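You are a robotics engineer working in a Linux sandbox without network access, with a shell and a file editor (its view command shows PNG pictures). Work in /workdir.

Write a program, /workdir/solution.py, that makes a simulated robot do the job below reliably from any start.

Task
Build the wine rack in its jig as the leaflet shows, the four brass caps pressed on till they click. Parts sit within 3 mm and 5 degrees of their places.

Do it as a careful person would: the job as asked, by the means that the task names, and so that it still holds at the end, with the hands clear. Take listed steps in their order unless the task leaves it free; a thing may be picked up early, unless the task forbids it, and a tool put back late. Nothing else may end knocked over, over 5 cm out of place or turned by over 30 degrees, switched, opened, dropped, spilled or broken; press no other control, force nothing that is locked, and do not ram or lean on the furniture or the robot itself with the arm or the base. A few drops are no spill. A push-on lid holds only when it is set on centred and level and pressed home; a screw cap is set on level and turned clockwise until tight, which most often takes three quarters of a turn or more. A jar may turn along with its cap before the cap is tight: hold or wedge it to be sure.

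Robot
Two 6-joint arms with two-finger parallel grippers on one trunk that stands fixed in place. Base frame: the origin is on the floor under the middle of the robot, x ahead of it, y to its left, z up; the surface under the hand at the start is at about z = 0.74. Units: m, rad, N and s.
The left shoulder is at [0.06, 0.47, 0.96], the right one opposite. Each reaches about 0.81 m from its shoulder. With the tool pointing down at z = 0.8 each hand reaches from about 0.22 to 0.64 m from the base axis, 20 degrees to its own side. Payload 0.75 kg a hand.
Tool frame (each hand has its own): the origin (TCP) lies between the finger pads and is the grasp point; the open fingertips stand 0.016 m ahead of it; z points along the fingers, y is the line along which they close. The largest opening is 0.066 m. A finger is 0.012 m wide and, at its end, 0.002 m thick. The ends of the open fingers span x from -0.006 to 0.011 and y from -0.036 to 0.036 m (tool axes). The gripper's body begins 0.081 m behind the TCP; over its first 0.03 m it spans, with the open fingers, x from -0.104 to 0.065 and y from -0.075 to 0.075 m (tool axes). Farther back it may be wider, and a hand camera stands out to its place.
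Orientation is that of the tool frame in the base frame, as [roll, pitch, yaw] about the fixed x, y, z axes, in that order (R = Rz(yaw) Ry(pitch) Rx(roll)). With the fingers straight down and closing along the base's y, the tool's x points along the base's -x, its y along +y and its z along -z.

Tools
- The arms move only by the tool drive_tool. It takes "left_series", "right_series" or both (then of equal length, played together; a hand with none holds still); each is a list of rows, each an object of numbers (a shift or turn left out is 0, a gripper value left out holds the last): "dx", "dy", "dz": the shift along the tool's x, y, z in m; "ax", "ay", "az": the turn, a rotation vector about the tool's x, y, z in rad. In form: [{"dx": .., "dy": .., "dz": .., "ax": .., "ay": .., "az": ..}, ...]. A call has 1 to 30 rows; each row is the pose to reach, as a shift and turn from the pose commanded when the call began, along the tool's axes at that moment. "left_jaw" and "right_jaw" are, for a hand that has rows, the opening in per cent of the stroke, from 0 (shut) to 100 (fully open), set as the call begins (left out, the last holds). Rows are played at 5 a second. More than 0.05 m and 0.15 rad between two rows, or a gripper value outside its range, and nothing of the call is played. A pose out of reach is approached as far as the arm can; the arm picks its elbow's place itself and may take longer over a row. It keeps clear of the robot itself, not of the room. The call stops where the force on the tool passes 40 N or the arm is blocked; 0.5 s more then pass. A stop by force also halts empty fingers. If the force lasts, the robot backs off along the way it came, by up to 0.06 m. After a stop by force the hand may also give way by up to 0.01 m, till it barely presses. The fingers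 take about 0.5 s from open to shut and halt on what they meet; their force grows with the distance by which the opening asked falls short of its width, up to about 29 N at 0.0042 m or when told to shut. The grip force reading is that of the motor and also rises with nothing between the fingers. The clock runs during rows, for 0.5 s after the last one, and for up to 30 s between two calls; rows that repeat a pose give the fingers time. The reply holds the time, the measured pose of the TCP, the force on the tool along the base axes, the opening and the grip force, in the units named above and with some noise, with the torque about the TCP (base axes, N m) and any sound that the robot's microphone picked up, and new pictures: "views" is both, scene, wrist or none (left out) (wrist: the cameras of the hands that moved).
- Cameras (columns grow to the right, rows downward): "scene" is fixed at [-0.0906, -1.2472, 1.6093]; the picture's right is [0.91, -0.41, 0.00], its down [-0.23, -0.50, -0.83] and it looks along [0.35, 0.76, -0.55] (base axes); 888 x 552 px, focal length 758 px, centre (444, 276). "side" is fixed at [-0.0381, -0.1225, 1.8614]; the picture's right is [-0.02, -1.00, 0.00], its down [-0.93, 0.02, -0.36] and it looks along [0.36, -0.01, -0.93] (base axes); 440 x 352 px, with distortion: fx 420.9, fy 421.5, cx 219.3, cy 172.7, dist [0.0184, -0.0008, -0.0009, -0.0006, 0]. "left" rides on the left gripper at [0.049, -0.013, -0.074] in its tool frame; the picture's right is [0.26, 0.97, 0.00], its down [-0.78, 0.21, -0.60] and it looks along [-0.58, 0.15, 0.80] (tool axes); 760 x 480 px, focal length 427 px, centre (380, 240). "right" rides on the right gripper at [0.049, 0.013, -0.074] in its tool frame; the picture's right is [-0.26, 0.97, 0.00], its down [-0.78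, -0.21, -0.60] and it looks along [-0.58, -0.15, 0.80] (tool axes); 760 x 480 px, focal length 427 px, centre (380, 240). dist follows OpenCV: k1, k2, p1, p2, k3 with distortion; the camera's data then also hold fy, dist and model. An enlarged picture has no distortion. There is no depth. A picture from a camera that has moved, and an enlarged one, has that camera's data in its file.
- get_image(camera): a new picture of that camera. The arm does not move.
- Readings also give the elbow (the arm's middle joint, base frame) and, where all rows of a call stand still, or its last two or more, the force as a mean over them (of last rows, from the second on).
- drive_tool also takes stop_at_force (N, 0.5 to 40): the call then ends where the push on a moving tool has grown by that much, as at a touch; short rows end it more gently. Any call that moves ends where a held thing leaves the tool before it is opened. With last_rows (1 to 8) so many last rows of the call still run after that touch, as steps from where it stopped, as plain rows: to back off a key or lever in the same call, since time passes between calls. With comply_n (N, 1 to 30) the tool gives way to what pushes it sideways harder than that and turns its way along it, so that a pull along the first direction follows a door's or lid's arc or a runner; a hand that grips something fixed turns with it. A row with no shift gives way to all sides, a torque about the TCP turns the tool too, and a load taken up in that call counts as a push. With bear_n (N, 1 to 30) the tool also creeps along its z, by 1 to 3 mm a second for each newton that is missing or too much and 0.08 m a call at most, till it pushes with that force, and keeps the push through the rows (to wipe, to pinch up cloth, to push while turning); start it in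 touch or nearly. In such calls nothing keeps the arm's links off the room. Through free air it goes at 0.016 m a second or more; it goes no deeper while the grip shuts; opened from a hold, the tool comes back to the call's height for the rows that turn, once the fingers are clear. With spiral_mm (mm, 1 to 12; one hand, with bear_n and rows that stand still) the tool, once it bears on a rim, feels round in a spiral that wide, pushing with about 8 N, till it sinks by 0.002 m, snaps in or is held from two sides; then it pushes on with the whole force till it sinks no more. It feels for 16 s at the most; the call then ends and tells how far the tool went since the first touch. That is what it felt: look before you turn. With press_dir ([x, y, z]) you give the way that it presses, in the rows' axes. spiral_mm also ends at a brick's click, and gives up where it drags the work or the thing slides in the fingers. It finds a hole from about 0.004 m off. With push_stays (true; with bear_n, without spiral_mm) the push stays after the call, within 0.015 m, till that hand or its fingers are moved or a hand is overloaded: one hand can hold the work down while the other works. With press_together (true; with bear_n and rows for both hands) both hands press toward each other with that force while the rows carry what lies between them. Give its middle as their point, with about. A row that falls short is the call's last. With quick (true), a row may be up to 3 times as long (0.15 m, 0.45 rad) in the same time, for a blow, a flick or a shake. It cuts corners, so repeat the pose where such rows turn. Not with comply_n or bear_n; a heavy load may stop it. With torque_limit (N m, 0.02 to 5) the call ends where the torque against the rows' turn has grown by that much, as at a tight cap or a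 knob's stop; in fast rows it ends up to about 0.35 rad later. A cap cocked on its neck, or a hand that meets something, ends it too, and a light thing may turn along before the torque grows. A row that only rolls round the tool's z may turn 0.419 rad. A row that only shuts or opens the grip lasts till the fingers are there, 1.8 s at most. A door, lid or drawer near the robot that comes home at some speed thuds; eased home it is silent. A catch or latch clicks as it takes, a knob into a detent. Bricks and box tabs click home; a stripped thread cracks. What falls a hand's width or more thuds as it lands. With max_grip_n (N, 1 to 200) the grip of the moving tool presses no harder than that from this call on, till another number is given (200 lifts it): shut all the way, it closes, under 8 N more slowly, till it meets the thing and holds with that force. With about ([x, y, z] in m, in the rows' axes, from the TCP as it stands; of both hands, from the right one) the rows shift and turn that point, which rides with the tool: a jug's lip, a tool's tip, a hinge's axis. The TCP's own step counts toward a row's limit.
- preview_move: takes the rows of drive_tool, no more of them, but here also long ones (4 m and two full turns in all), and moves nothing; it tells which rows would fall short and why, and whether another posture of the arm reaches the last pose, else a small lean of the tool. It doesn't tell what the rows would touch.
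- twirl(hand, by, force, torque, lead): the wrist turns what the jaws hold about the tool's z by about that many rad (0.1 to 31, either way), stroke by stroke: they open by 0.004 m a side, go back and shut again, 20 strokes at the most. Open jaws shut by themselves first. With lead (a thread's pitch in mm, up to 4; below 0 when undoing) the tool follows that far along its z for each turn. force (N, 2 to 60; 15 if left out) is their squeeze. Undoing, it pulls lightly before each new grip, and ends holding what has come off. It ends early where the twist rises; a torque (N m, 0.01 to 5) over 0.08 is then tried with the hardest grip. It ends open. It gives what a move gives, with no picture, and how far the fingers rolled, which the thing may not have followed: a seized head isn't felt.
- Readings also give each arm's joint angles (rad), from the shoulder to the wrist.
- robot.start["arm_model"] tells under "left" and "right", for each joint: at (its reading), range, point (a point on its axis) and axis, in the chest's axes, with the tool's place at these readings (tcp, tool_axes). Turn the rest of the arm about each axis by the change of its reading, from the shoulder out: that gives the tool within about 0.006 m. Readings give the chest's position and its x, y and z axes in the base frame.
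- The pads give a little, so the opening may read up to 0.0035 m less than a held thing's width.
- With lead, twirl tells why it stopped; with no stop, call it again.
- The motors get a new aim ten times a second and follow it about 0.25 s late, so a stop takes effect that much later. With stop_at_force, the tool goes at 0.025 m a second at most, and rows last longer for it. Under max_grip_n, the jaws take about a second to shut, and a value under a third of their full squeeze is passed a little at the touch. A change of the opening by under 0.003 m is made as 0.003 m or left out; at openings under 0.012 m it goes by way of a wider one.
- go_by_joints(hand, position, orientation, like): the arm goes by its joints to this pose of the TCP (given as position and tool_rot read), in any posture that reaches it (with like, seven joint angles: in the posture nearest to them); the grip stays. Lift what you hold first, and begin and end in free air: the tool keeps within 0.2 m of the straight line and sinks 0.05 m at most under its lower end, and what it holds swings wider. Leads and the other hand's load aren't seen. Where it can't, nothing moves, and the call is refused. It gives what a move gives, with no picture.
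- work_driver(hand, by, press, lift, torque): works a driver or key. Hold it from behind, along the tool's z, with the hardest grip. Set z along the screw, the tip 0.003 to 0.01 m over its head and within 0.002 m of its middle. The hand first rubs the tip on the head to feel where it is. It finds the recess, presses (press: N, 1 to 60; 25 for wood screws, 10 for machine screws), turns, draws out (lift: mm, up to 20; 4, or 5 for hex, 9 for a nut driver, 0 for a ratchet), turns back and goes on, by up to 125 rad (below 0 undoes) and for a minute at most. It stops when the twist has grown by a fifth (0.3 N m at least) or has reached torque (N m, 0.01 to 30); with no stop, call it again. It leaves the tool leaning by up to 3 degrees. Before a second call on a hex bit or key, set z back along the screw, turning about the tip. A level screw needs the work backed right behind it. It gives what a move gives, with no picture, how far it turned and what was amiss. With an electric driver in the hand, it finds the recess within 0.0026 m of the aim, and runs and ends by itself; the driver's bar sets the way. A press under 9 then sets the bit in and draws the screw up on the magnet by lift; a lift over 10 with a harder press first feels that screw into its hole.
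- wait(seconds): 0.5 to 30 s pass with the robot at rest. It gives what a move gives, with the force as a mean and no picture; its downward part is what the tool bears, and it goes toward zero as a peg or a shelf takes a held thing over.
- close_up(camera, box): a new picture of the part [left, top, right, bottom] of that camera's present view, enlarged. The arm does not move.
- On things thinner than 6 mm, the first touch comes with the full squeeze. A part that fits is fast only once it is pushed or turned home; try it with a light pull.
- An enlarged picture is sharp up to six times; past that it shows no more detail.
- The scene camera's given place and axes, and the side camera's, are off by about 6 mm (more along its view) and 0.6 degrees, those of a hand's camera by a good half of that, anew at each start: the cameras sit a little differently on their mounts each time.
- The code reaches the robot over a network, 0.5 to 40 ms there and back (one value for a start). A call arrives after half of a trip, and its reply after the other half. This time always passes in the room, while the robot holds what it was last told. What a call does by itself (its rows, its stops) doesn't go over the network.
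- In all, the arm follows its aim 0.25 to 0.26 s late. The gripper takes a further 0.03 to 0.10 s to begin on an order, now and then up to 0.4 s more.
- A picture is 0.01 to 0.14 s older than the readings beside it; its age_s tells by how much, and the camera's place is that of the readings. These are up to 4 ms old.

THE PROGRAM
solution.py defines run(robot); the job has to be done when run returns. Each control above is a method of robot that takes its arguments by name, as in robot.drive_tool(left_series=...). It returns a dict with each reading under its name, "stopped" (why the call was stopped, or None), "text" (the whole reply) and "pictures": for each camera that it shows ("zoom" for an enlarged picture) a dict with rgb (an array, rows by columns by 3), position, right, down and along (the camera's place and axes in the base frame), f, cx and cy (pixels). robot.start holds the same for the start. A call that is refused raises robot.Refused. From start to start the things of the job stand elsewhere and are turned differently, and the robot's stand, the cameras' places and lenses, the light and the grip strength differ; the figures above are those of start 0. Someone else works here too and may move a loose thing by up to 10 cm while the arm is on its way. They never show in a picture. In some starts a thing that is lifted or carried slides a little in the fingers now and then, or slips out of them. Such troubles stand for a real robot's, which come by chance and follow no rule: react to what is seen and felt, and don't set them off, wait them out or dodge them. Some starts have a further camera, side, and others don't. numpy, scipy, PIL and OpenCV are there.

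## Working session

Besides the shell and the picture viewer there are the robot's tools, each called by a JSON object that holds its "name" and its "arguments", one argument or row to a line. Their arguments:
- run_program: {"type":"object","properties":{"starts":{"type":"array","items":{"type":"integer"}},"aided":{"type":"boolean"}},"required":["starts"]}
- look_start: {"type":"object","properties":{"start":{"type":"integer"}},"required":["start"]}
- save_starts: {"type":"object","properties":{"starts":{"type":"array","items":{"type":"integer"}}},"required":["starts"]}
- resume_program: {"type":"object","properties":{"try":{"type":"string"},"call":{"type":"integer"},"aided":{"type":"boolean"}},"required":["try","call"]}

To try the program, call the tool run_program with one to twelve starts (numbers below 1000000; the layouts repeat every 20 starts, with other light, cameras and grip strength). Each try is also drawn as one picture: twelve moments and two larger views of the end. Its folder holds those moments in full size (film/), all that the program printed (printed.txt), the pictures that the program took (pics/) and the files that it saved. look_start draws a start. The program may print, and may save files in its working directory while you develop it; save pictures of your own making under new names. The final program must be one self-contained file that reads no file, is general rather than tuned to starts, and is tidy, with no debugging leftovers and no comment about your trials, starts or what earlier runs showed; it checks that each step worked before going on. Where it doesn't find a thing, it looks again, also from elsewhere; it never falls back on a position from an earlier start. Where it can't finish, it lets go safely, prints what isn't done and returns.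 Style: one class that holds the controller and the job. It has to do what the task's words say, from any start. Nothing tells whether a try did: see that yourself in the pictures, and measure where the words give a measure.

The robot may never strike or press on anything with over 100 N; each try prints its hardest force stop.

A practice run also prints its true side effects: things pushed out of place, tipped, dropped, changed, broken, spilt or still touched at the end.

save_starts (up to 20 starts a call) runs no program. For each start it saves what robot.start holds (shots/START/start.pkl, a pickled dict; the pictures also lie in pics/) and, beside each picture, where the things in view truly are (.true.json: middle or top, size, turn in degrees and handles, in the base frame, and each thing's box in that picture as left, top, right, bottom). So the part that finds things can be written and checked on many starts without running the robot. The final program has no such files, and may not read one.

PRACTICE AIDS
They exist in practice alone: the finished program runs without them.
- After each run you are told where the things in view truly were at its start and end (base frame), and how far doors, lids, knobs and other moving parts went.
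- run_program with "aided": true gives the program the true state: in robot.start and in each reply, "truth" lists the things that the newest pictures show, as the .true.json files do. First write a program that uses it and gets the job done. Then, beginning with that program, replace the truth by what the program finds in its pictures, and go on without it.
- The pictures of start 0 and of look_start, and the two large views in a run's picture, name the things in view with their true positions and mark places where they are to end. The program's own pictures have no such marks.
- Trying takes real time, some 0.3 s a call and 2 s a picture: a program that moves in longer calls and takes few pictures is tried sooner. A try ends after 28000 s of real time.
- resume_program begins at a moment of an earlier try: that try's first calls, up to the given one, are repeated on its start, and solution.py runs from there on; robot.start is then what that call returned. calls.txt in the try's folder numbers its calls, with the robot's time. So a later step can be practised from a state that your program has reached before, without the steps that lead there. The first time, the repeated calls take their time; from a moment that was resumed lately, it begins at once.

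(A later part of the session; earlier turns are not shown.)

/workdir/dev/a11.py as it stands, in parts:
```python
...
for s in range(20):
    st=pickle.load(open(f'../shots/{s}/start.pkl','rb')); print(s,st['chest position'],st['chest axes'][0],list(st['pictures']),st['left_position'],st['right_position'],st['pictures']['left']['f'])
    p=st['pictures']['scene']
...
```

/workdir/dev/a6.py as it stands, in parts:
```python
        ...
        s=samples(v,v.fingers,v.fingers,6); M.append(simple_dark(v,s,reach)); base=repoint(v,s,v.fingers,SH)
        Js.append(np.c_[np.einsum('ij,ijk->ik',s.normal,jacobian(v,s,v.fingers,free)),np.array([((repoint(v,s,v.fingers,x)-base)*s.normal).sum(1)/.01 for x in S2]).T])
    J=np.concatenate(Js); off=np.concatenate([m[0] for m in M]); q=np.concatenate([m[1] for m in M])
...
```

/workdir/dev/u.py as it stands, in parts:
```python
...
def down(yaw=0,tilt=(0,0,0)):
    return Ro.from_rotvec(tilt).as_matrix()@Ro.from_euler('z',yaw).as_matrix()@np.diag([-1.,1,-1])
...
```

View /workdir/dev/m1.png

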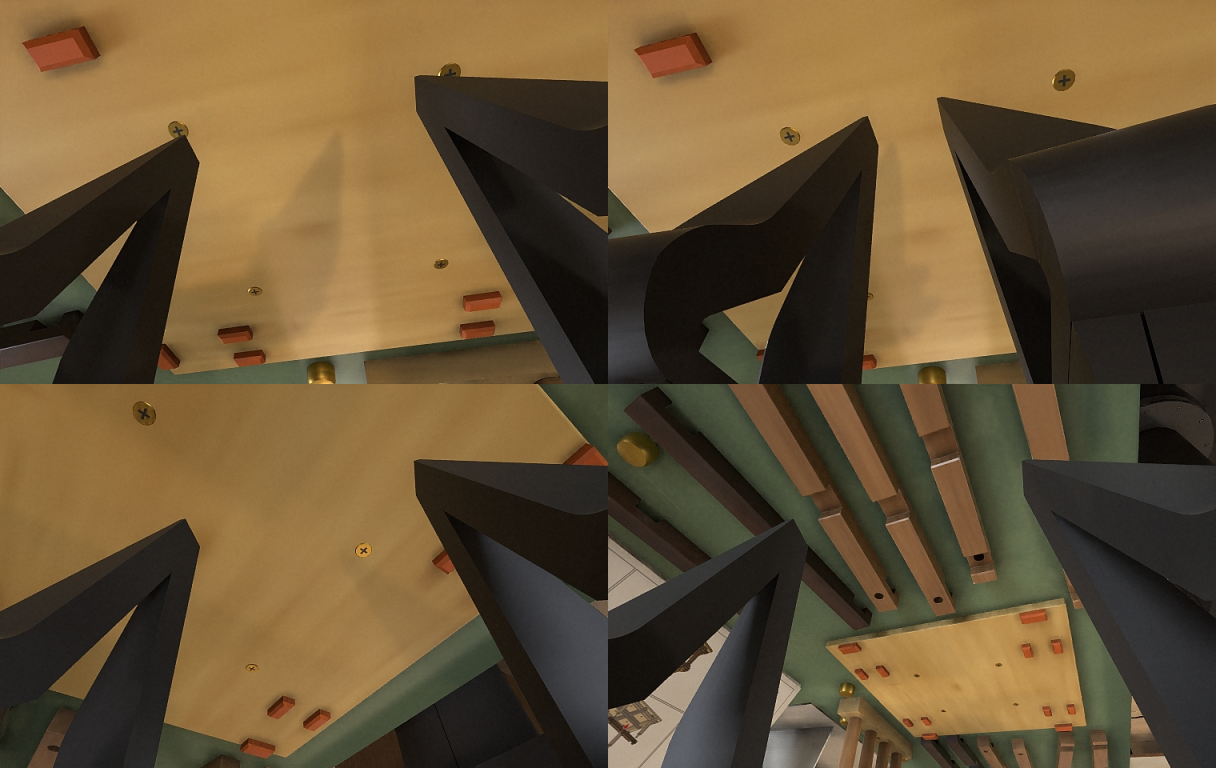

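```bash
mkdir -p /workdir/dev/src; cd /workdir/dev/src; cat > a_geometry.py <<'EOF'
"""Builds the wine rack in its jig.

Every part has a solid model. Pictures are matched against the edges of these models, which gives the
poses of the parts and of the hands, and so teaches the program how far each arm is from where it reads.
One hand carries a part while the other hand's camera watches it go into its seat.

Poses are 4 x 4 matrices. The world's origin is the middle of the top of the jig's board, x away from
the robot and z up.
"""
from dataclasses import make_dataclass
from types import SimpleNamespace as Record

import cv2
import numpy as np
from scipy.linalg import block_diag
from scipy.spatial import ConvexHull
from scipy.spatial.transform import Rotation

MM, DEG = 1e-3, np.pi / 180


# ---------------------------------------------------------------- poses

# A pose within its parent, with the covariance of a small step from it and, for a body, its shape.
Frame = make_dataclass('Frame', ['pose', ('cov', object, None), ('shape', object, None),
                                 ('parent', object, None), ('kind', str, '')], eq=False)


def unit(v):
    v = np.asarray(v, float)
    return v / np.maximum(np.linalg.norm(v, axis=-1, keepdims=True), 1e-12)


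def shift(x=0., y=0., z=0.):
    T = np.eye(4)
    T[:3, 3] = x, y, z
    return T


def turn(axis, angle):
    """The pose, or poses, turned about one of the three axes."""
    T = np.tile(np.eye(4), np.shape(angle) + (1, 1))
    i, j = (axis + 1) % 3, (axis + 2) % 3
    T[..., i, i] = T[..., j, j] = np.cos(angle)
    T[..., j, i], T[..., i, j] = np.sin(angle), -np.sin(angle)
    return T


def pose_of(position, R):
    T = shift(*position)
    T[:3, :3] = R
    return T


def inverse(T):
    return np.linalg.inv(T)


def carry(T, points):
    """Points given in the frame T, or in each of several such frames, in the frame above."""
    points = np.asarray(points, float)
    place = T[..., :3, 3] if points.ndim == 1 else T[..., None, :3, 3]
    return points @ np.swapaxes(T[..., :3, :3], -1, -2) + place


def step_pose(step):
    return pose_of(step[:3], Rotation.from_rotvec(step[3:]).as_matrix())


def pose_step(T):
    return np.r_[T[:3, 3], Rotation.from_matrix(T[:3, :3]).as_rotvec()]


def spread(mm, degrees):
    """Covariance of a pose from the deviations of its shifts and turns."""
    return np.diag(np.r_[np.ones(3) * mm * MM, np.ones(3) * degrees * DEG] ** 2)


def lying(T, mm, degrees):
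    """Covariance of a pose that is free on the table's plane only."""
    axes = np.kron(np.eye(2), T[:3, :3])
    return axes.T @ spread((mm, mm, .1), (.05, .05, degrees)) @ axes


def world(frame):
    return frame.pose if frame.parent is None else world(frame.parent) @ frame.pose


def chain(frame):
    return [] if frame is None else [frame] + chain(frame.parent)


EOF
cat > b_shapes.py <<'EOF'
# ---------------------------------------------------------------- solid models (sizes in mm)

TABLE, PLY, OAK, DARK, STOP, BRASS, ROBOT, BEECH, CARD = range(9)
PITCH, BAR_LENGTH, BAR_WIDTH, BAR_HEIGHT, NOTCH = 104, 252, 19.8, 18, 20.8
POST_RADIUS, POST_LENGTH, TENON_RADIUS, LOWER_TENON, UPPER_TENON = 9.95, 105, 4, 17, 26
CAP_RADIUS, CAP_HEIGHT = 11, 14
BOARD, HOLDER, HOLDER_HOLES = (270, 280, 8), (36, 200, 22), (-75, -25, 25, 75)
TABLE_Z = -BOARD[2] * MM


def box(lo, hi):
    return np.array([[x, y, z] for x in (lo[0], hi[0]) for y in (lo[1], hi[1]) for z in (lo[2], hi[2])], float)


def oblong(x, y, hx, hy, z):
    return np.array([[x - hx, y - hy, z], [x + hx, y - hy, z], [x + hx, y + hy, z], [x - hx, y + hy, z]], float)


def ring(radius, z, x=0, y=0, n=24):
    angle = np.arange(n) * 2 * np.pi / n
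    return np.c_[x + radius * np.cos(angle), y + radius * np.sin(angle), np.full(n, z)]


def planes_of(points):
    planes = ConvexHull(points).equations
    return planes[np.unique(planes.round(6), axis=0, return_index=True)[1]]


def block_edges(loops):
    """Edges of a convex block given as loops from the bottom up; each is two ends and its faces' normals."""
    stack = [(loops[0] + loops[0].mean(0)) / 2, *loops, (loops[-1] + loops[-1].mean(0)) / 2]
    edges = []
    for below, loop, above in zip(stack, stack[1:], stack[2:]):
        onward = np.roll(loop, -1, 0)
        lower, upper = unit(np.cross(onward - loop, loop - below)), unit(np.cross(onward - loop, above - loop))
        edges.append(np.stack([loop, onward, lower, upper], 1))
        if len(loop) == 4 and above is not stack[-1]:
            edges.append(np.stack([loop, above, upper, np.roll(upper, 1, 0)], 1))
    return edges


def hole_edges(radius, z, x, y, up):
    rim = ring(radius, z, x, y)
    onward = np.roll(rim, -1, 0)
    return np.stack([rim, onward, np.tile([0., 0, up], (len(rim), 1)), unit([x, y, z] - (rim + onward) / 2)], 1)


def make_shape(pieces, edges=(), cones=(), marks=((0, 0, 0),)):
    """A shape in metres from convex pieces (material, corners), sharp edges and round walls (r, z, r, z).

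    Its marks are the points at which it meets other parts.
    """
    pieces = [(material, corners * MM) for material, corners in pieces]
    edges = np.concatenate([np.zeros((0, 4, 3)), *edges]) * [[MM], [MM], [1], [1]]
    run = edges[:, 1] - edges[:, 0]
    count = np.maximum(np.round(np.linalg.norm(run, axis=1) / MM), 1).astype(int)
    edge = np.repeat(np.arange(len(edges)), count)
    share = (np.arange(len(edge)) - (np.cumsum(count) - count)[edge] + .5) / count[edge]
    corners = np.concatenate([corners for _, corners in pieces])
    lo, hi = corners.min(0), corners.max(0)
    return Record(pieces=[(material, planes_of(corners)) for material, corners in pieces], material=pieces[0][0],
                  boxes=[(corners.min(0), corners.max(0)) for _, corners in pieces],
                  lo=lo, hi=hi, bounds=planes_of(box(lo, hi)), edges=edges, edge=edge,
                  points=edges[edge, 0] + share[:, None] * run[edge], along=unit(run[edge]),
                  cones=np.array(cones) * MM, marks=np.array(marks) * MM)


def blocks_shape(*blocks):
    return make_shape([(ROBOT, box(lo, hi)) for lo, hi in blocks])


def jig_shape():
    loops = [oblong(0, 0, BOARD[0] / 2, BOARD[1] / 2, z) for z in (-BOARD[2], 0)]
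    pieces, edges = [(PLY, np.concatenate(loops))], block_edges(loops)
    for sx, sy in ((1, 1), (1, -1), (-1, 1), (-1, -1)):
        edges.append(hole_edges(3.5, 0, sx * 52, sy * 52, 1))
        for x, y, hx, hy in ((PITCH - 15.25, 76, 4.7, 10), (PITCH + 15.25, 76, 4.7, 10), (PITCH, 133, 12, 6.4)):
            loops = [oblong(sx * x, sy * y, hx - cut, hy - cut, z) for cut, z in ((0, 0), (0, 4), (2, 6))]
            pieces.append((STOP, np.concatenate(loops)))
            edges += block_edges(loops)
    return make_shape(pieces, edges)


def holder_shape():
    loops = [oblong(0, 0, HOLDER[0] / 2, HOLDER[1] / 2, z) for z in (-HOLDER[2], 0)]
    return make_shape([(PLY, np.concatenate(loops))], block_edges(loops))


def bar_shape(material, notches, holes):
    """A bar along x about its middle; notches are 1 for up and -1 for down."""
    end, side, top, half, bevel = BAR_LENGTH / 2, BAR_WIDTH / 2, BAR_HEIGHT / 2, NOTCH / 2, 1
    places = (-PITCH, 0, PITCH)
    profile = []
    for up in (-1, 1):
        wall = ((half + bevel, top), (half, top - bevel), (half, 0))
        cuts = [(x + s * u, up * z) for x, notch in zip(places, notches) if notch == up
                for s in (-1, 1) for u, z in wall[::-s]]
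        profile += [(-end, up * top), *cuts, (end, up * top)][::-up]
    near, far = [np.array([[x, y, z] for x, z in profile], float) for y in (-side, side)]
    run = unit(np.roll(near, -1, 0) - near)
    face = np.c_[run[:, 2], run[:, 1], -run[:, 0]]
    edges = [np.stack([p, np.roll(p, -1, 0), face, np.tile([0., y, 0], (len(p), 1))], 1)
             for p, y in ((near, -1), (far, 1))]
    edges.append(np.stack([near, far, face, np.roll(face, 1, 0)], 1))
    if holes:
        edges += [hole_edges(4.55, 0 if notches[0] == up else up * top, x, 0, up)
                  for x in (-PITCH, PITCH) for up in (-1, 1)]
    limits = [-end, *[x + s * half for x in places for s in (-1, 1)], end]
    pieces = [(material, box((a, -side, -top), (b, side, top))) for a, b in zip(limits[::2], limits[1::2])]
    pieces += [(material, box((x - half, -side, -notch * top), (x + half, side, 0)))
               for x, notch in zip(places, notches)]
    return make_shape(pieces, edges, marks=[(x, 0, 0) for x in places])


def turned_shape(sections, marks):
    pieces, edges, cones = [], [], []
    for material, profile in sections:
        pieces.append((material, np.concatenate([ring(r, z, n=16) for r, z in profile])))
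        edges += block_edges([ring(r, z) for r, z in profile])
        cones += [a + b for a, b in zip(profile, profile[1:])]
    return make_shape(pieces, edges, cones, marks)


def post_shape():
    """A post along z about its lower shoulder."""
    r, low, high = TENON_RADIUS, -LOWER_TENON, POST_LENGTH + UPPER_TENON
    return turned_shape([(OAK, [(POST_RADIUS, 0), (POST_RADIUS, POST_LENGTH)]),
                         (BEECH, [(r - 1.2, low), (r, low + 1.2), (r, 0)]),
                         (BEECH, [(r, POST_LENGTH), (r, high - 1.2), (r - 1.2, high)])],
                        [(0, 0, -10), (0, 0, high - 10)])


def cap_shape():
    """A cap along z about the middle of its open end."""
    profile = [(CAP_RADIUS, 0), (CAP_RADIUS, CAP_HEIGHT - 3), (CAP_RADIUS - 1.7, CAP_HEIGHT)]
    return turned_shape([(BRASS, profile)], [(0, 0, 0)])


def finger_shape(side):
    """A finger in the tool's axes, its pad on the plane y = 0."""
    loops = [oblong(x, side * thick / 2, half, thick / 2, z)
             for x, half, thick, z in ((6.3, 15.1, 17.9, -34), (4.75, 5.05, 1.3, 16))]
    knuckle = [[x, side * y, z] for y in (0, 26)
               for x, z in ((21, -36), (29, -47), (31.5, -55), (29, -62), (20, -70), (-22, -70), (-22, -60), (-9, -36))]
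    return make_shape([(ROBOT, np.concatenate(loops)), (ROBOT, np.array(knuckle))], block_edges(loops)[1:])


SHAPES = dict(jig=jig_shape(), holder=holder_shape(), post=post_shape(), cap=cap_shape(),
              rail=bar_shape(OAK, (1, 1, 1), True), cross=bar_shape(OAK, (-1, 1, -1), True),
              middle=bar_shape(DARK, (-1, 1, -1), False), key=bar_shape(DARK, (-1, -1, -1), False))
BARS = ('rail', 'cross', 'middle', 'key')
PALM = (((-27, -75, -110), (27, 75, -66)), ((-30, -30, -200), (30, 30, -110)),
        ((-106, -24, -138), (-30, 24, -78)), ((27, -26, -98), (65, 26, -66)))


def body(kind, pose, cov=None, parent=None):
    return Frame(pose, cov, SHAPES[kind], parent, kind)


def skin(corners, gap):
    """Points about gap apart over the faces of a six-sided block whose corners are ordered as by box."""
    corners = np.reshape(corners, (2, 2, 2, 3))
    lengths = [np.linalg.norm(np.diff(corners, axis=k), axis=-1).max() for k in range(3)]
    shares = [np.linspace(0, 1, int(length / gap) + 2) for length in lengths]
    points = np.einsum('ai,bj,ck,ijkn->abcn', *[np.c_[1 - s, s] for s in shares], corners)
    outside = np.ones(points.shape[:3], bool)
    outside[1:-1, 1:-1, 1:-1] = False
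    return points[outside]


def box_distance(points, lo, hi):
    beyond = np.maximum(lo - points, points - hi)
    return np.sqrt((np.maximum(beyond, 0) ** 2).sum(-1)) + np.minimum(beyond.max(-1), 0)


def clearance(points, radii, obstacles, enough=.02):
    """For each set of balls, the least distance from them to the obstacles, up to enough."""
    least = np.full(len(points), enough)
    lo, hi = points.min(1) - radii.max() - enough, points.max(1) + radii.max() + enough
    for obstacle in obstacles:
        T, shape = world(obstacle), obstacle.shape
        corners = carry(T, box(shape.lo, shape.hi))
        sets = np.flatnonzero((lo < corners.max(0)).all(1) & (hi > corners.min(0)).all(1) & (least > -.01))
        local = carry(inverse(T), points[sets])
        i, j = np.nonzero(box_distance(local, shape.lo, shape.hi) < radii + enough)
        if len(i):
            distance = np.min([box_distance(local[i, j], *limits) for limits in shape.boxes], 0) - radii[j]
            np.minimum.at(least, sets[i], distance)
    return least


EOF
cat > c_vision.py <<'EOF'
# ---------------------------------------------------------------- matching models to pictures

# Each material's tone against the table's: mean, deviation and correlations of brightness, red and blue.
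COLOURS = {TABLE: ((-.09, 0, .01), (.25, .032, .047), (0, 0, -.35)),
           PLY: ((.46, .32, -.22), (.18, .027, .05), (-.35, .25, -.65)),
           OAK: ((0, .4, -.1), (.32, .04, .07), (-.08, .6, -.45)),
           DARK: ((-.64, .3, .09), (.32, .06, .09), (0, .7, -.13)),
           STOP: ((-.11, .76, -.33), (.28, .08, .14), (-.4, .6, -.7)),
           BRASS: ((-.2, .33, -.63), (.42, .07, .17), (.2, .6, -.1)),
           ROBOT: ((-.66, .14, .22), (.35, .06, .09), (-.4, .35, -.7)),
           BEECH: ((.55, .33, -.13), (.25, .04, .06), (-.4, .3, -.6)),
           CARD: ((.6, .15, .2), (.3, .05, .08), (0, 0, -.4))}
TONE_LO, TONE_HI, TONE_STEPS = np.array([-1.8, -.4, -1.3]), np.array([1.6, 1.2, .7]), 64


def colour_table():
    grid = np.stack(np.meshgrid(*np.linspace(TONE_LO, TONE_HI, TONE_STEPS).T, indexing='ij'), -1)
    likelihoods = []
    for mean, deviation, (a, b, c) in COLOURS.values():
        cov = np.outer(deviation, deviation) * [[1, a, b], [a, 1, c], [b, c, 1]]
        distance = ((grid - mean) @ np.linalg.inv(cov) * (grid - mean)).sum(-1)
        likelihoods.append((1 + distance / 6) ** -4.5 / np.sqrt(np.linalg.det(cov)))
    likelihoods = np.stack(likelihoods, -1)
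    return (likelihoods / (likelihoods.sum(-1, keepdims=True) + 2)).astype(np.float32)


COLOUR_TABLE = colour_table()


def tone(rgb):
    c = np.log(rgb + 8)
    return np.stack([c.mean(-1), c[..., 0] - c[..., 1], c[..., 2] - c[..., 1]], -1)


def materials(rgb, tint):
    """The probability of each material for each colour."""
    k = np.round((tone(rgb) - tint - TONE_LO) / (TONE_HI - TONE_LO) * (TONE_STEPS - 1))
    k = np.clip(k, 0, TONE_STEPS - 1).astype(int)
    return COLOUR_TABLE[k[..., 0], k[..., 1], k[..., 2]]


def table_tone(rgb):
    """The tone of the green table, which tells a camera's brightness and colour cast."""
    tones = tone(cv2.resize(rgb, None, fx=.2, fy=.2, interpolation=cv2.INTER_AREA)).reshape(-1, 3)
    tones = tones[tones[:, 0] > min(3.7, np.median(tones[:, 0]))]
    green = -tones[:, 1] - .4 * tones[:, 2]
    tint = np.median(tones[green > np.percentile(green, 96)], 0)
    for _ in range(4):
        tint = np.median(tones[np.linalg.norm((tones - tint) / [.6, .07, .12], axis=1) < 1], 0)
    return tint


def camera_pose(picture):
    axes = np.array([picture[name] for name in ('right', 'down', 'along')]).T
    return pose_of(picture['position'], Rotation.from_matrix(axes).as_matrix())


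def project(view, points):
    """Pixels and depths of points in the world."""
    p = carry(inverse(world(view.camera)), points)
    return p[..., :2] / np.maximum(p[..., 2:], 1e-4) * view.f + view.centre, p[..., 2]


def enter(planes, origin, directions):
    """How far along each ray it enters a convex solid."""
    rate = planes[:, :3] @ directions.T
    with np.errstate(divide='ignore', invalid='ignore'):
        t = -(planes[:, :3] @ origin + planes[:, 3])[:, None] / rate
    first, last = np.where(rate < 0, t, -np.inf).max(0), np.where(rate >= 0, t, np.inf).min(0)
    return np.where((first < last) & (first > 0), first, np.inf)


def cast(view, pixels, scenery):
    """Depth, material and index in the scenery of what each pixel should show."""
    C = world(view.camera)
    directions = np.c_[(pixels - view.centre) / view.f, np.ones(len(pixels))] @ C[:3, :3].T
    depth, material, owner = np.full(len(pixels), np.inf), np.full(len(pixels), TABLE), np.full(len(pixels), -1)
    for k, thing in enumerate(scenery):
        if thing in view.unseen:
            continue
        back, shape = inverse(world(thing)), thing.shape
        origin, local = carry(back, C[:3, 3]), directions @ back[:3, :3].T
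        within = box_distance(origin, shape.lo, shape.hi) <= 0
        near = np.flatnonzero(within | (enter(shape.bounds, origin, local) < depth))
        for stuff, planes in shape.pieces if len(near) else ():
            t = enter(planes, origin, local[near])
            hit = t < depth[near]
            depth[near[hit]], material[near[hit]], owner[near[hit]] = t[hit], stuff, k
    return depth, material, owner


def outline(view, thing, gap):
    """Points about gap pixels apart on the edges that face the camera: place, pixel, depth and direction."""
    shape, T = thing.shape, world(thing)
    eye = carry(inverse(T), world(view.camera)[:3, 3])
    facing = (unit(eye - shape.edges[:, :1]) * shape.edges[:, 2:]).sum(-1).max(1)[shape.edge] > .02
    points, along = shape.points[facing], shape.along[facing]
    for r0, z0, r1, z1 in shape.cones:
        cosine = (r0 + (r1 - r0) / (z1 - z0) * (eye[2] - z0)) / np.hypot(*eye[:2])
        for side in (-1, 1) if abs(cosine) < 1 else ():
            angle = np.arctan2(eye[1], eye[0]) + side * np.arccos(cosine)
            low, high = [np.array([r * np.cos(angle), r * np.sin(angle), z]) for r, z in ((r0, z0), (r1, z1))]
            line = np.linspace(low, high, int((z1 - z0) / MM) + 2)[1:-1]
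            points, along = np.r_[points, line], np.r_[along, np.tile(unit(high - low), (len(line), 1))]
    pixel, depth = project(view, carry(T, points))
    run = project(view, carry(T, points + along * MM))[0] - pixel
    use = np.flatnonzero((depth > .02) & (pixel > 3).all(1) & (pixel < view.size - 4).all(1))
    use = use[np.diff(np.cumsum(np.linalg.norm(run[use], axis=1)) // gap, prepend=-1) > 0]
    return points[use], pixel[use], depth[use], unit(run[use])


def samples(view, things, scenery, gap=7):
    """The things' edge points that should show, with their normal in the picture and the materials beside them."""
    found = [outline(view, thing, gap) for thing in things]
    point, pixel, depth, run = [np.concatenate(column) for column in zip(*found)]
    thing = np.repeat(np.arange(len(things)), [len(row[0]) for row in found])
    normal = np.c_[-run[:, 1], run[:, 0]]
    hit, material, _ = [a.reshape(3, -1) for a in
                        cast(view, np.r_[pixel, pixel - 2 * normal, pixel + 2 * normal], scenery)]
    use = (hit[0] > depth - 1.1 * MM) & (hit[1:] > depth - 3 * MM - 12 * depth / view.f).all(0)
    return Record(point=point[use], pixel=pixel[use], normal=normal[use], thing=thing[use],
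                  sides=material[1:, use].T)


def jacobian(view, seen, things, free):
    """How each sample's pixel moves with steps of the free frames: samples x 2 x parameters."""
    C, riding = world(view.camera), chain(view.camera)
    J = np.zeros((len(seen.point), 2, 6 * len(free)))
    for k in np.unique(seen.thing):
        use, carrying = seen.thing == k, chain(things[k])
        places = carry(world(things[k]), seen.point[use])
        p = carry(inverse(C), places)
        lens = view.f / p[:, 2, None, None] * (C[:3, :2].T - (p[:, :2] / p[:, 2:])[:, :, None] * C[:3, 2])
        for i, frame in enumerate(free):
            sign = (frame in carrying) - (frame in riding)
            if sign:
                T = world(frame)
                local = sign * lens @ T[:3, :3]
                J[use, :, 6 * i:6 * i + 6] = np.dstack([local, np.cross(carry(inverse(T), places)[:, None], local)])
    return J


def find_edges(view, seen, reach):
    """The three likeliest edges of the picture along each sample's normal: their offsets and scores."""
    at = seen.pixel[:, None] + np.arange(-reach - 3, reach + 4)[:, None] * seen.normal[:, None]
    run = seen.normal[:, None, ::-1] * [1, -1]
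    profile = np.mean([cv2.remap(view.rgb, (at + k * run).astype(np.float32), None, cv2.INTER_LINEAR,
                                 borderMode=cv2.BORDER_REPLICATE) for k in range(-2, 3)], 0)
    tones, rows, n = tone(profile), np.arange(len(profile)), 2 * reach + 1
    strength = np.linalg.norm((tones[:, 3:-1] - tones[:, 1:-3]) * [1, 2, 1], axis=2)
    peak = (strength[:, 1:-1] >= strength[:, :-2]) & (strength[:, 1:-1] > strength[:, 2:])
    chance = materials((profile[:, 1:] + profile[:, :-1]) / 2, view.tint)
    a, b = chance[rows, :, seen.sides[:, 0]], chance[rows, :, seen.sides[:, 1]]
    suits = np.where(seen.sides[:, :1] == seen.sides[:, 1:], .5 * np.minimum(a[:, :n], a[:, 5:]),
                     .9 * np.clip(a[:, :n] - a[:, 5:] + b[:, 5:] - b[:, :n], 0, 1))
    score = peak * (.1 + suits) * np.clip((strength[:, 1:-1] - .03) / .15, 0, 1)
    best, rows = np.argsort(-score, 1)[:, :3], rows[:, None]
    slope = ((profile[:, 3:-1] - profile[:, 1:-3]) ** 2).sum(2)
    before, on, after = [slope[rows, best + k] for k in range(3)]
    return best - reach + 1.3 * (after - before) / (before + on + after + 1e-6), score[rows, best]


def search(view, things, scenery, free, rng, count=1500):
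    """Moves the free frames to where the things' outlines best part the picture's materials."""
    seen = samples(view, things, scenery, 9)
    use = rng.permutation(np.flatnonzero(seen.sides[:, 0] != seen.sides[:, 1]))[:350]
    if len(use) < 10:
        return
    root = np.linalg.cholesky(block_diag(*[frame.cov for frame in free]))
    J = (jacobian(view, seen, things, free)[use] @ root).reshape(-1, len(root)).astype(np.float32)
    metric = J.T @ J / len(use)
    steps = rng.normal(size=(count, len(root)))
    for scale in np.geomspace(max(np.sqrt(np.trace(metric)) / 4, 3), 2.5, 5):
        chance = np.pad(cv2.GaussianBlur(view.chance, (0, 0), scale / 3), ((1, 1), (1, 1), (0, 0)))
        height, width, depth = chance.shape
        at = (seen.pixel[use] + (steps.astype(np.float32) @ J.T).reshape(len(steps), -1, 2)) / 2 + 1.25
        score = -.004 * (steps ** 2).sum(1)
        for side in (-1, 1):
            cell = np.clip(at + side * scale / 2 * seen.normal[use], 0, [width - 1, height - 1]).astype(int)
            k = (cell[..., 1] * width + cell[..., 0]) * depth
            score += side * (chance.take(k + seen.sides[use, 1]) - chance.take(k + seen.sides[use, 0])).mean(1) / 2
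        order = np.argsort(-score)
        jitter = np.linalg.cholesky(np.linalg.inv(metric / (.45 * scale) ** 2 + 3 * np.eye(len(root))))
        parents = order[(rng.random(count // 2) ** 2 * count / 25).astype(int)]
        steps = np.r_[steps[order[:1]], steps[parents] + rng.normal(size=(count // 2, len(root))) @ jitter.T]
    for frame, step in zip(free, (root @ steps[0]).reshape(-1, 6)):
        frame.pose = frame.pose @ step_pose(step)


def fit(views, things, scenery, free, prior=None, reaches=(8, 4, 3)):
    """Moves the free frames till the things' edges lie on the pictures' edges.

    Gives the frames' covariances and, by view and thing, how many edge points should show and how many do.
    """
    prior = [frame.pose for frame in free] if prior is None else prior
    known = information = block_diag(*[np.linalg.inv(frame.cov) for frame in free])
    due = found = np.zeros((len(views), len(things)))
    for reach in reaches:
        rows = []
        for k, view in enumerate(views):
            seen = samples(view, things, scenery)
            if len(seen.point):
                rows.append((np.einsum('ij,ijk->ik', seen.normal, jacobian(view, seen, things, free)),
                             *find_edges(view, seen, reach), seen.thing + k * len(things)))
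        if not rows:
            break
        J, offset, score, tally = [np.concatenate(column) for column in zip(*rows)]
        moved = np.concatenate([pose_step(inverse(pose) @ frame.pose) for pose, frame in zip(prior, free)])
        step = np.zeros(len(moved))
        for width in np.geomspace(.7 * reach, max(.8, reach / 5), 8):
            weight = score * np.exp(-.5 * ((offset - (J @ step)[:, None]) / width) ** 2)
            weight /= weight.sum(1, keepdims=True) + .2
            variance = max(width, 1.3) ** 2
            information = (J.T * weight.sum(1) / variance) @ J + known
            step = np.linalg.solve(information, J.T @ (weight * offset).sum(1) / variance - known @ moved)
        for frame, own in zip(free, step.reshape(-1, 6)):
            frame.pose = frame.pose @ step_pose(own)
        due, found = [np.bincount(tally, w, due.size).reshape(due.shape) for w in (None, weight.sum(1))]
    cov = np.linalg.inv(information)
    return Record(due=due, found=found, support=found.sum() / max(due.sum(), 1),
                  cov={frame: cov[6 * i:6 * i + 6, 6 * i:6 * i + 6] for i, frame in enumerate(free)})


EOF
cat > d_arms.py <<'EOF'
# ---------------------------------------------------------------- arm kinematics

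UPPER_ARM, FOREARM, HAND = np.array([.05955, 0, .3]), .3, .2
JOINT_AXES = (2, 1, 1, 0, 1, 0)
REACH = .596
JOINT_LO, JOINT_HI = np.array([-2.9, -1.3, .3, -2.2, .2, -2.9]), np.array([2.9, 1.19, 2.75, 2.2, 2.05, 2.9])
# How far a joint's command must lie from where it is to go, going down and going up, to beat friction and weight.
FRICTION = np.array([[-3, -39, -15, 0, -4, -4], [3, -4, 2, 4, 6, 3]]) * 1e-3
# Deviations of what an arm's readings leave out: the joints' zeros, its stand, its tool, and a passing rest.
ARM_ERRORS = np.r_[np.array([1, 1, 1, 2, 2.5, 2.5]) * DEG, np.array([30, 30, 8]) * MM, np.array([.4, .4, 2]) * DEG,
                   [2 * MM] * 3, [1 * DEG] * 3, [.35 * MM] * 3, [.1 * DEG] * 3]


def links(q):
    """The frames of the six joints and of the tool in the shoulder's frame, for one posture or several."""
    q = np.asarray(q)
    offsets = (shift(), shift(), shift(*UPPER_ARM) @ turn(1, -np.pi / 2), shift(FOREARM), shift(), shift())
    frames = [shift()]
    for k, (offset, axis) in enumerate(zip(offsets, JOINT_AXES)):
        frames.append(frames[-1] @ offset @ turn(axis, q[..., k]))
    return frames[1:] + [frames[-1] @ shift(HAND) @ turn(1, np.pi / 2)]


def posture(T, reach=REACH):
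    """Joint angles for tool poses in the shoulder's frame, and by how much the wrist falls short of them."""
    wrist = T[..., :3, 3] - HAND * T[..., :3, 2]
    wanted, height = np.hypot(wrist[..., 0], wrist[..., 1]), np.clip(wrist[..., 2], -.5, .5)
    out = np.clip(wanted, .05, np.sqrt(reach ** 2 - height ** 2))
    span, upper, lean = np.hypot(out, height), np.linalg.norm(UPPER_ARM), np.arctan2(out, height)
    waist = np.arctan2(wrist[..., 1], wrist[..., 0])
    shoulder = (lean - np.arccos((upper ** 2 + span ** 2 - FOREARM ** 2) / (2 * upper * span))
                - np.arctan2(UPPER_ARM[0], UPPER_ARM[2]))
    elbow = lean + np.arccos((FOREARM ** 2 + span ** 2 - upper ** 2) / (2 * FOREARM * span)) - shoulder
    M = turn(1, np.pi / 2 - shoulder - elbow) @ turn(2, -waist) @ T @ turn(1, -np.pi / 2)
    q = np.stack([waist, shoulder, elbow, np.arctan2(M[..., 1, 0], -M[..., 2, 0]),
                  np.arccos(np.clip(M[..., 0, 0], -1, 1)), np.arctan2(M[..., 0, 1], M[..., 0, 2])], -1)
    return q, np.abs(wanted - out)


def error_jacobian(q):
    """How a step of the tool, in its own axes, follows from the arm's errors (see ARM_ERRORS)."""
    *joints, tool = links(q)
    axes = np.array([T[:3, axis] for T, axis in zip(joints, JOINT_AXES)])
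    levers = tool[:3, 3] - np.array([T[:3, 3] for T in joints])
    J = np.block([[np.cross(axes, levers).T, np.eye(3), np.cross(np.eye(3), tool[:3, 3]).T],
                  [axes.T, np.zeros((3, 3)), np.eye(3)]])
    return np.c_[np.kron(np.eye(2), tool[:3, :3].T) @ J, np.eye(6), np.eye(6)]


def strain(q):
    """A cost that grows near the joints' limits, a straight elbow and a straight wrist; infinite beyond them."""
    room = np.minimum(q - JOINT_LO, JOINT_HI - q)
    cost = (np.maximum(1 - room / [.3, .3, .7, 1.2, .4, .4], 0) ** 2).sum(-1)
    return np.where((room < 0).any(-1), np.inf, cost)


def hand_balls(width):
    """Balls that cover the hand at an opening, in the tool's axes: centres and radii."""
    tip = np.array([[x, y, z] for s in (0, 1) for t in (0, 1)
                    for x, y, z in (((-8.8, 21.4)[s], 17.9 * t, -34), ((-.3, 9.8)[s], 1.6 * t, 16))])
    finger = np.r_[skin(tip, 8), skin(box((-18, 0, -66), (30, 24, -42)), 16)] * MM + [0, width / 2, 0]
    palm = np.concatenate([skin(box(np.add(lo, 6), np.subtract(hi, 6)), 20) for lo, hi in PALM]) * MM
    finger_radii = np.interp(finger[:, 2], [-.04, 0], [3 * MM, 0])
    return np.r_[finger, finger * [1, -1, 1], palm], np.r_[finger_radii, finger_radii, np.full(len(palm), 11 * MM)]


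EOF
```

```text
(no output)
```

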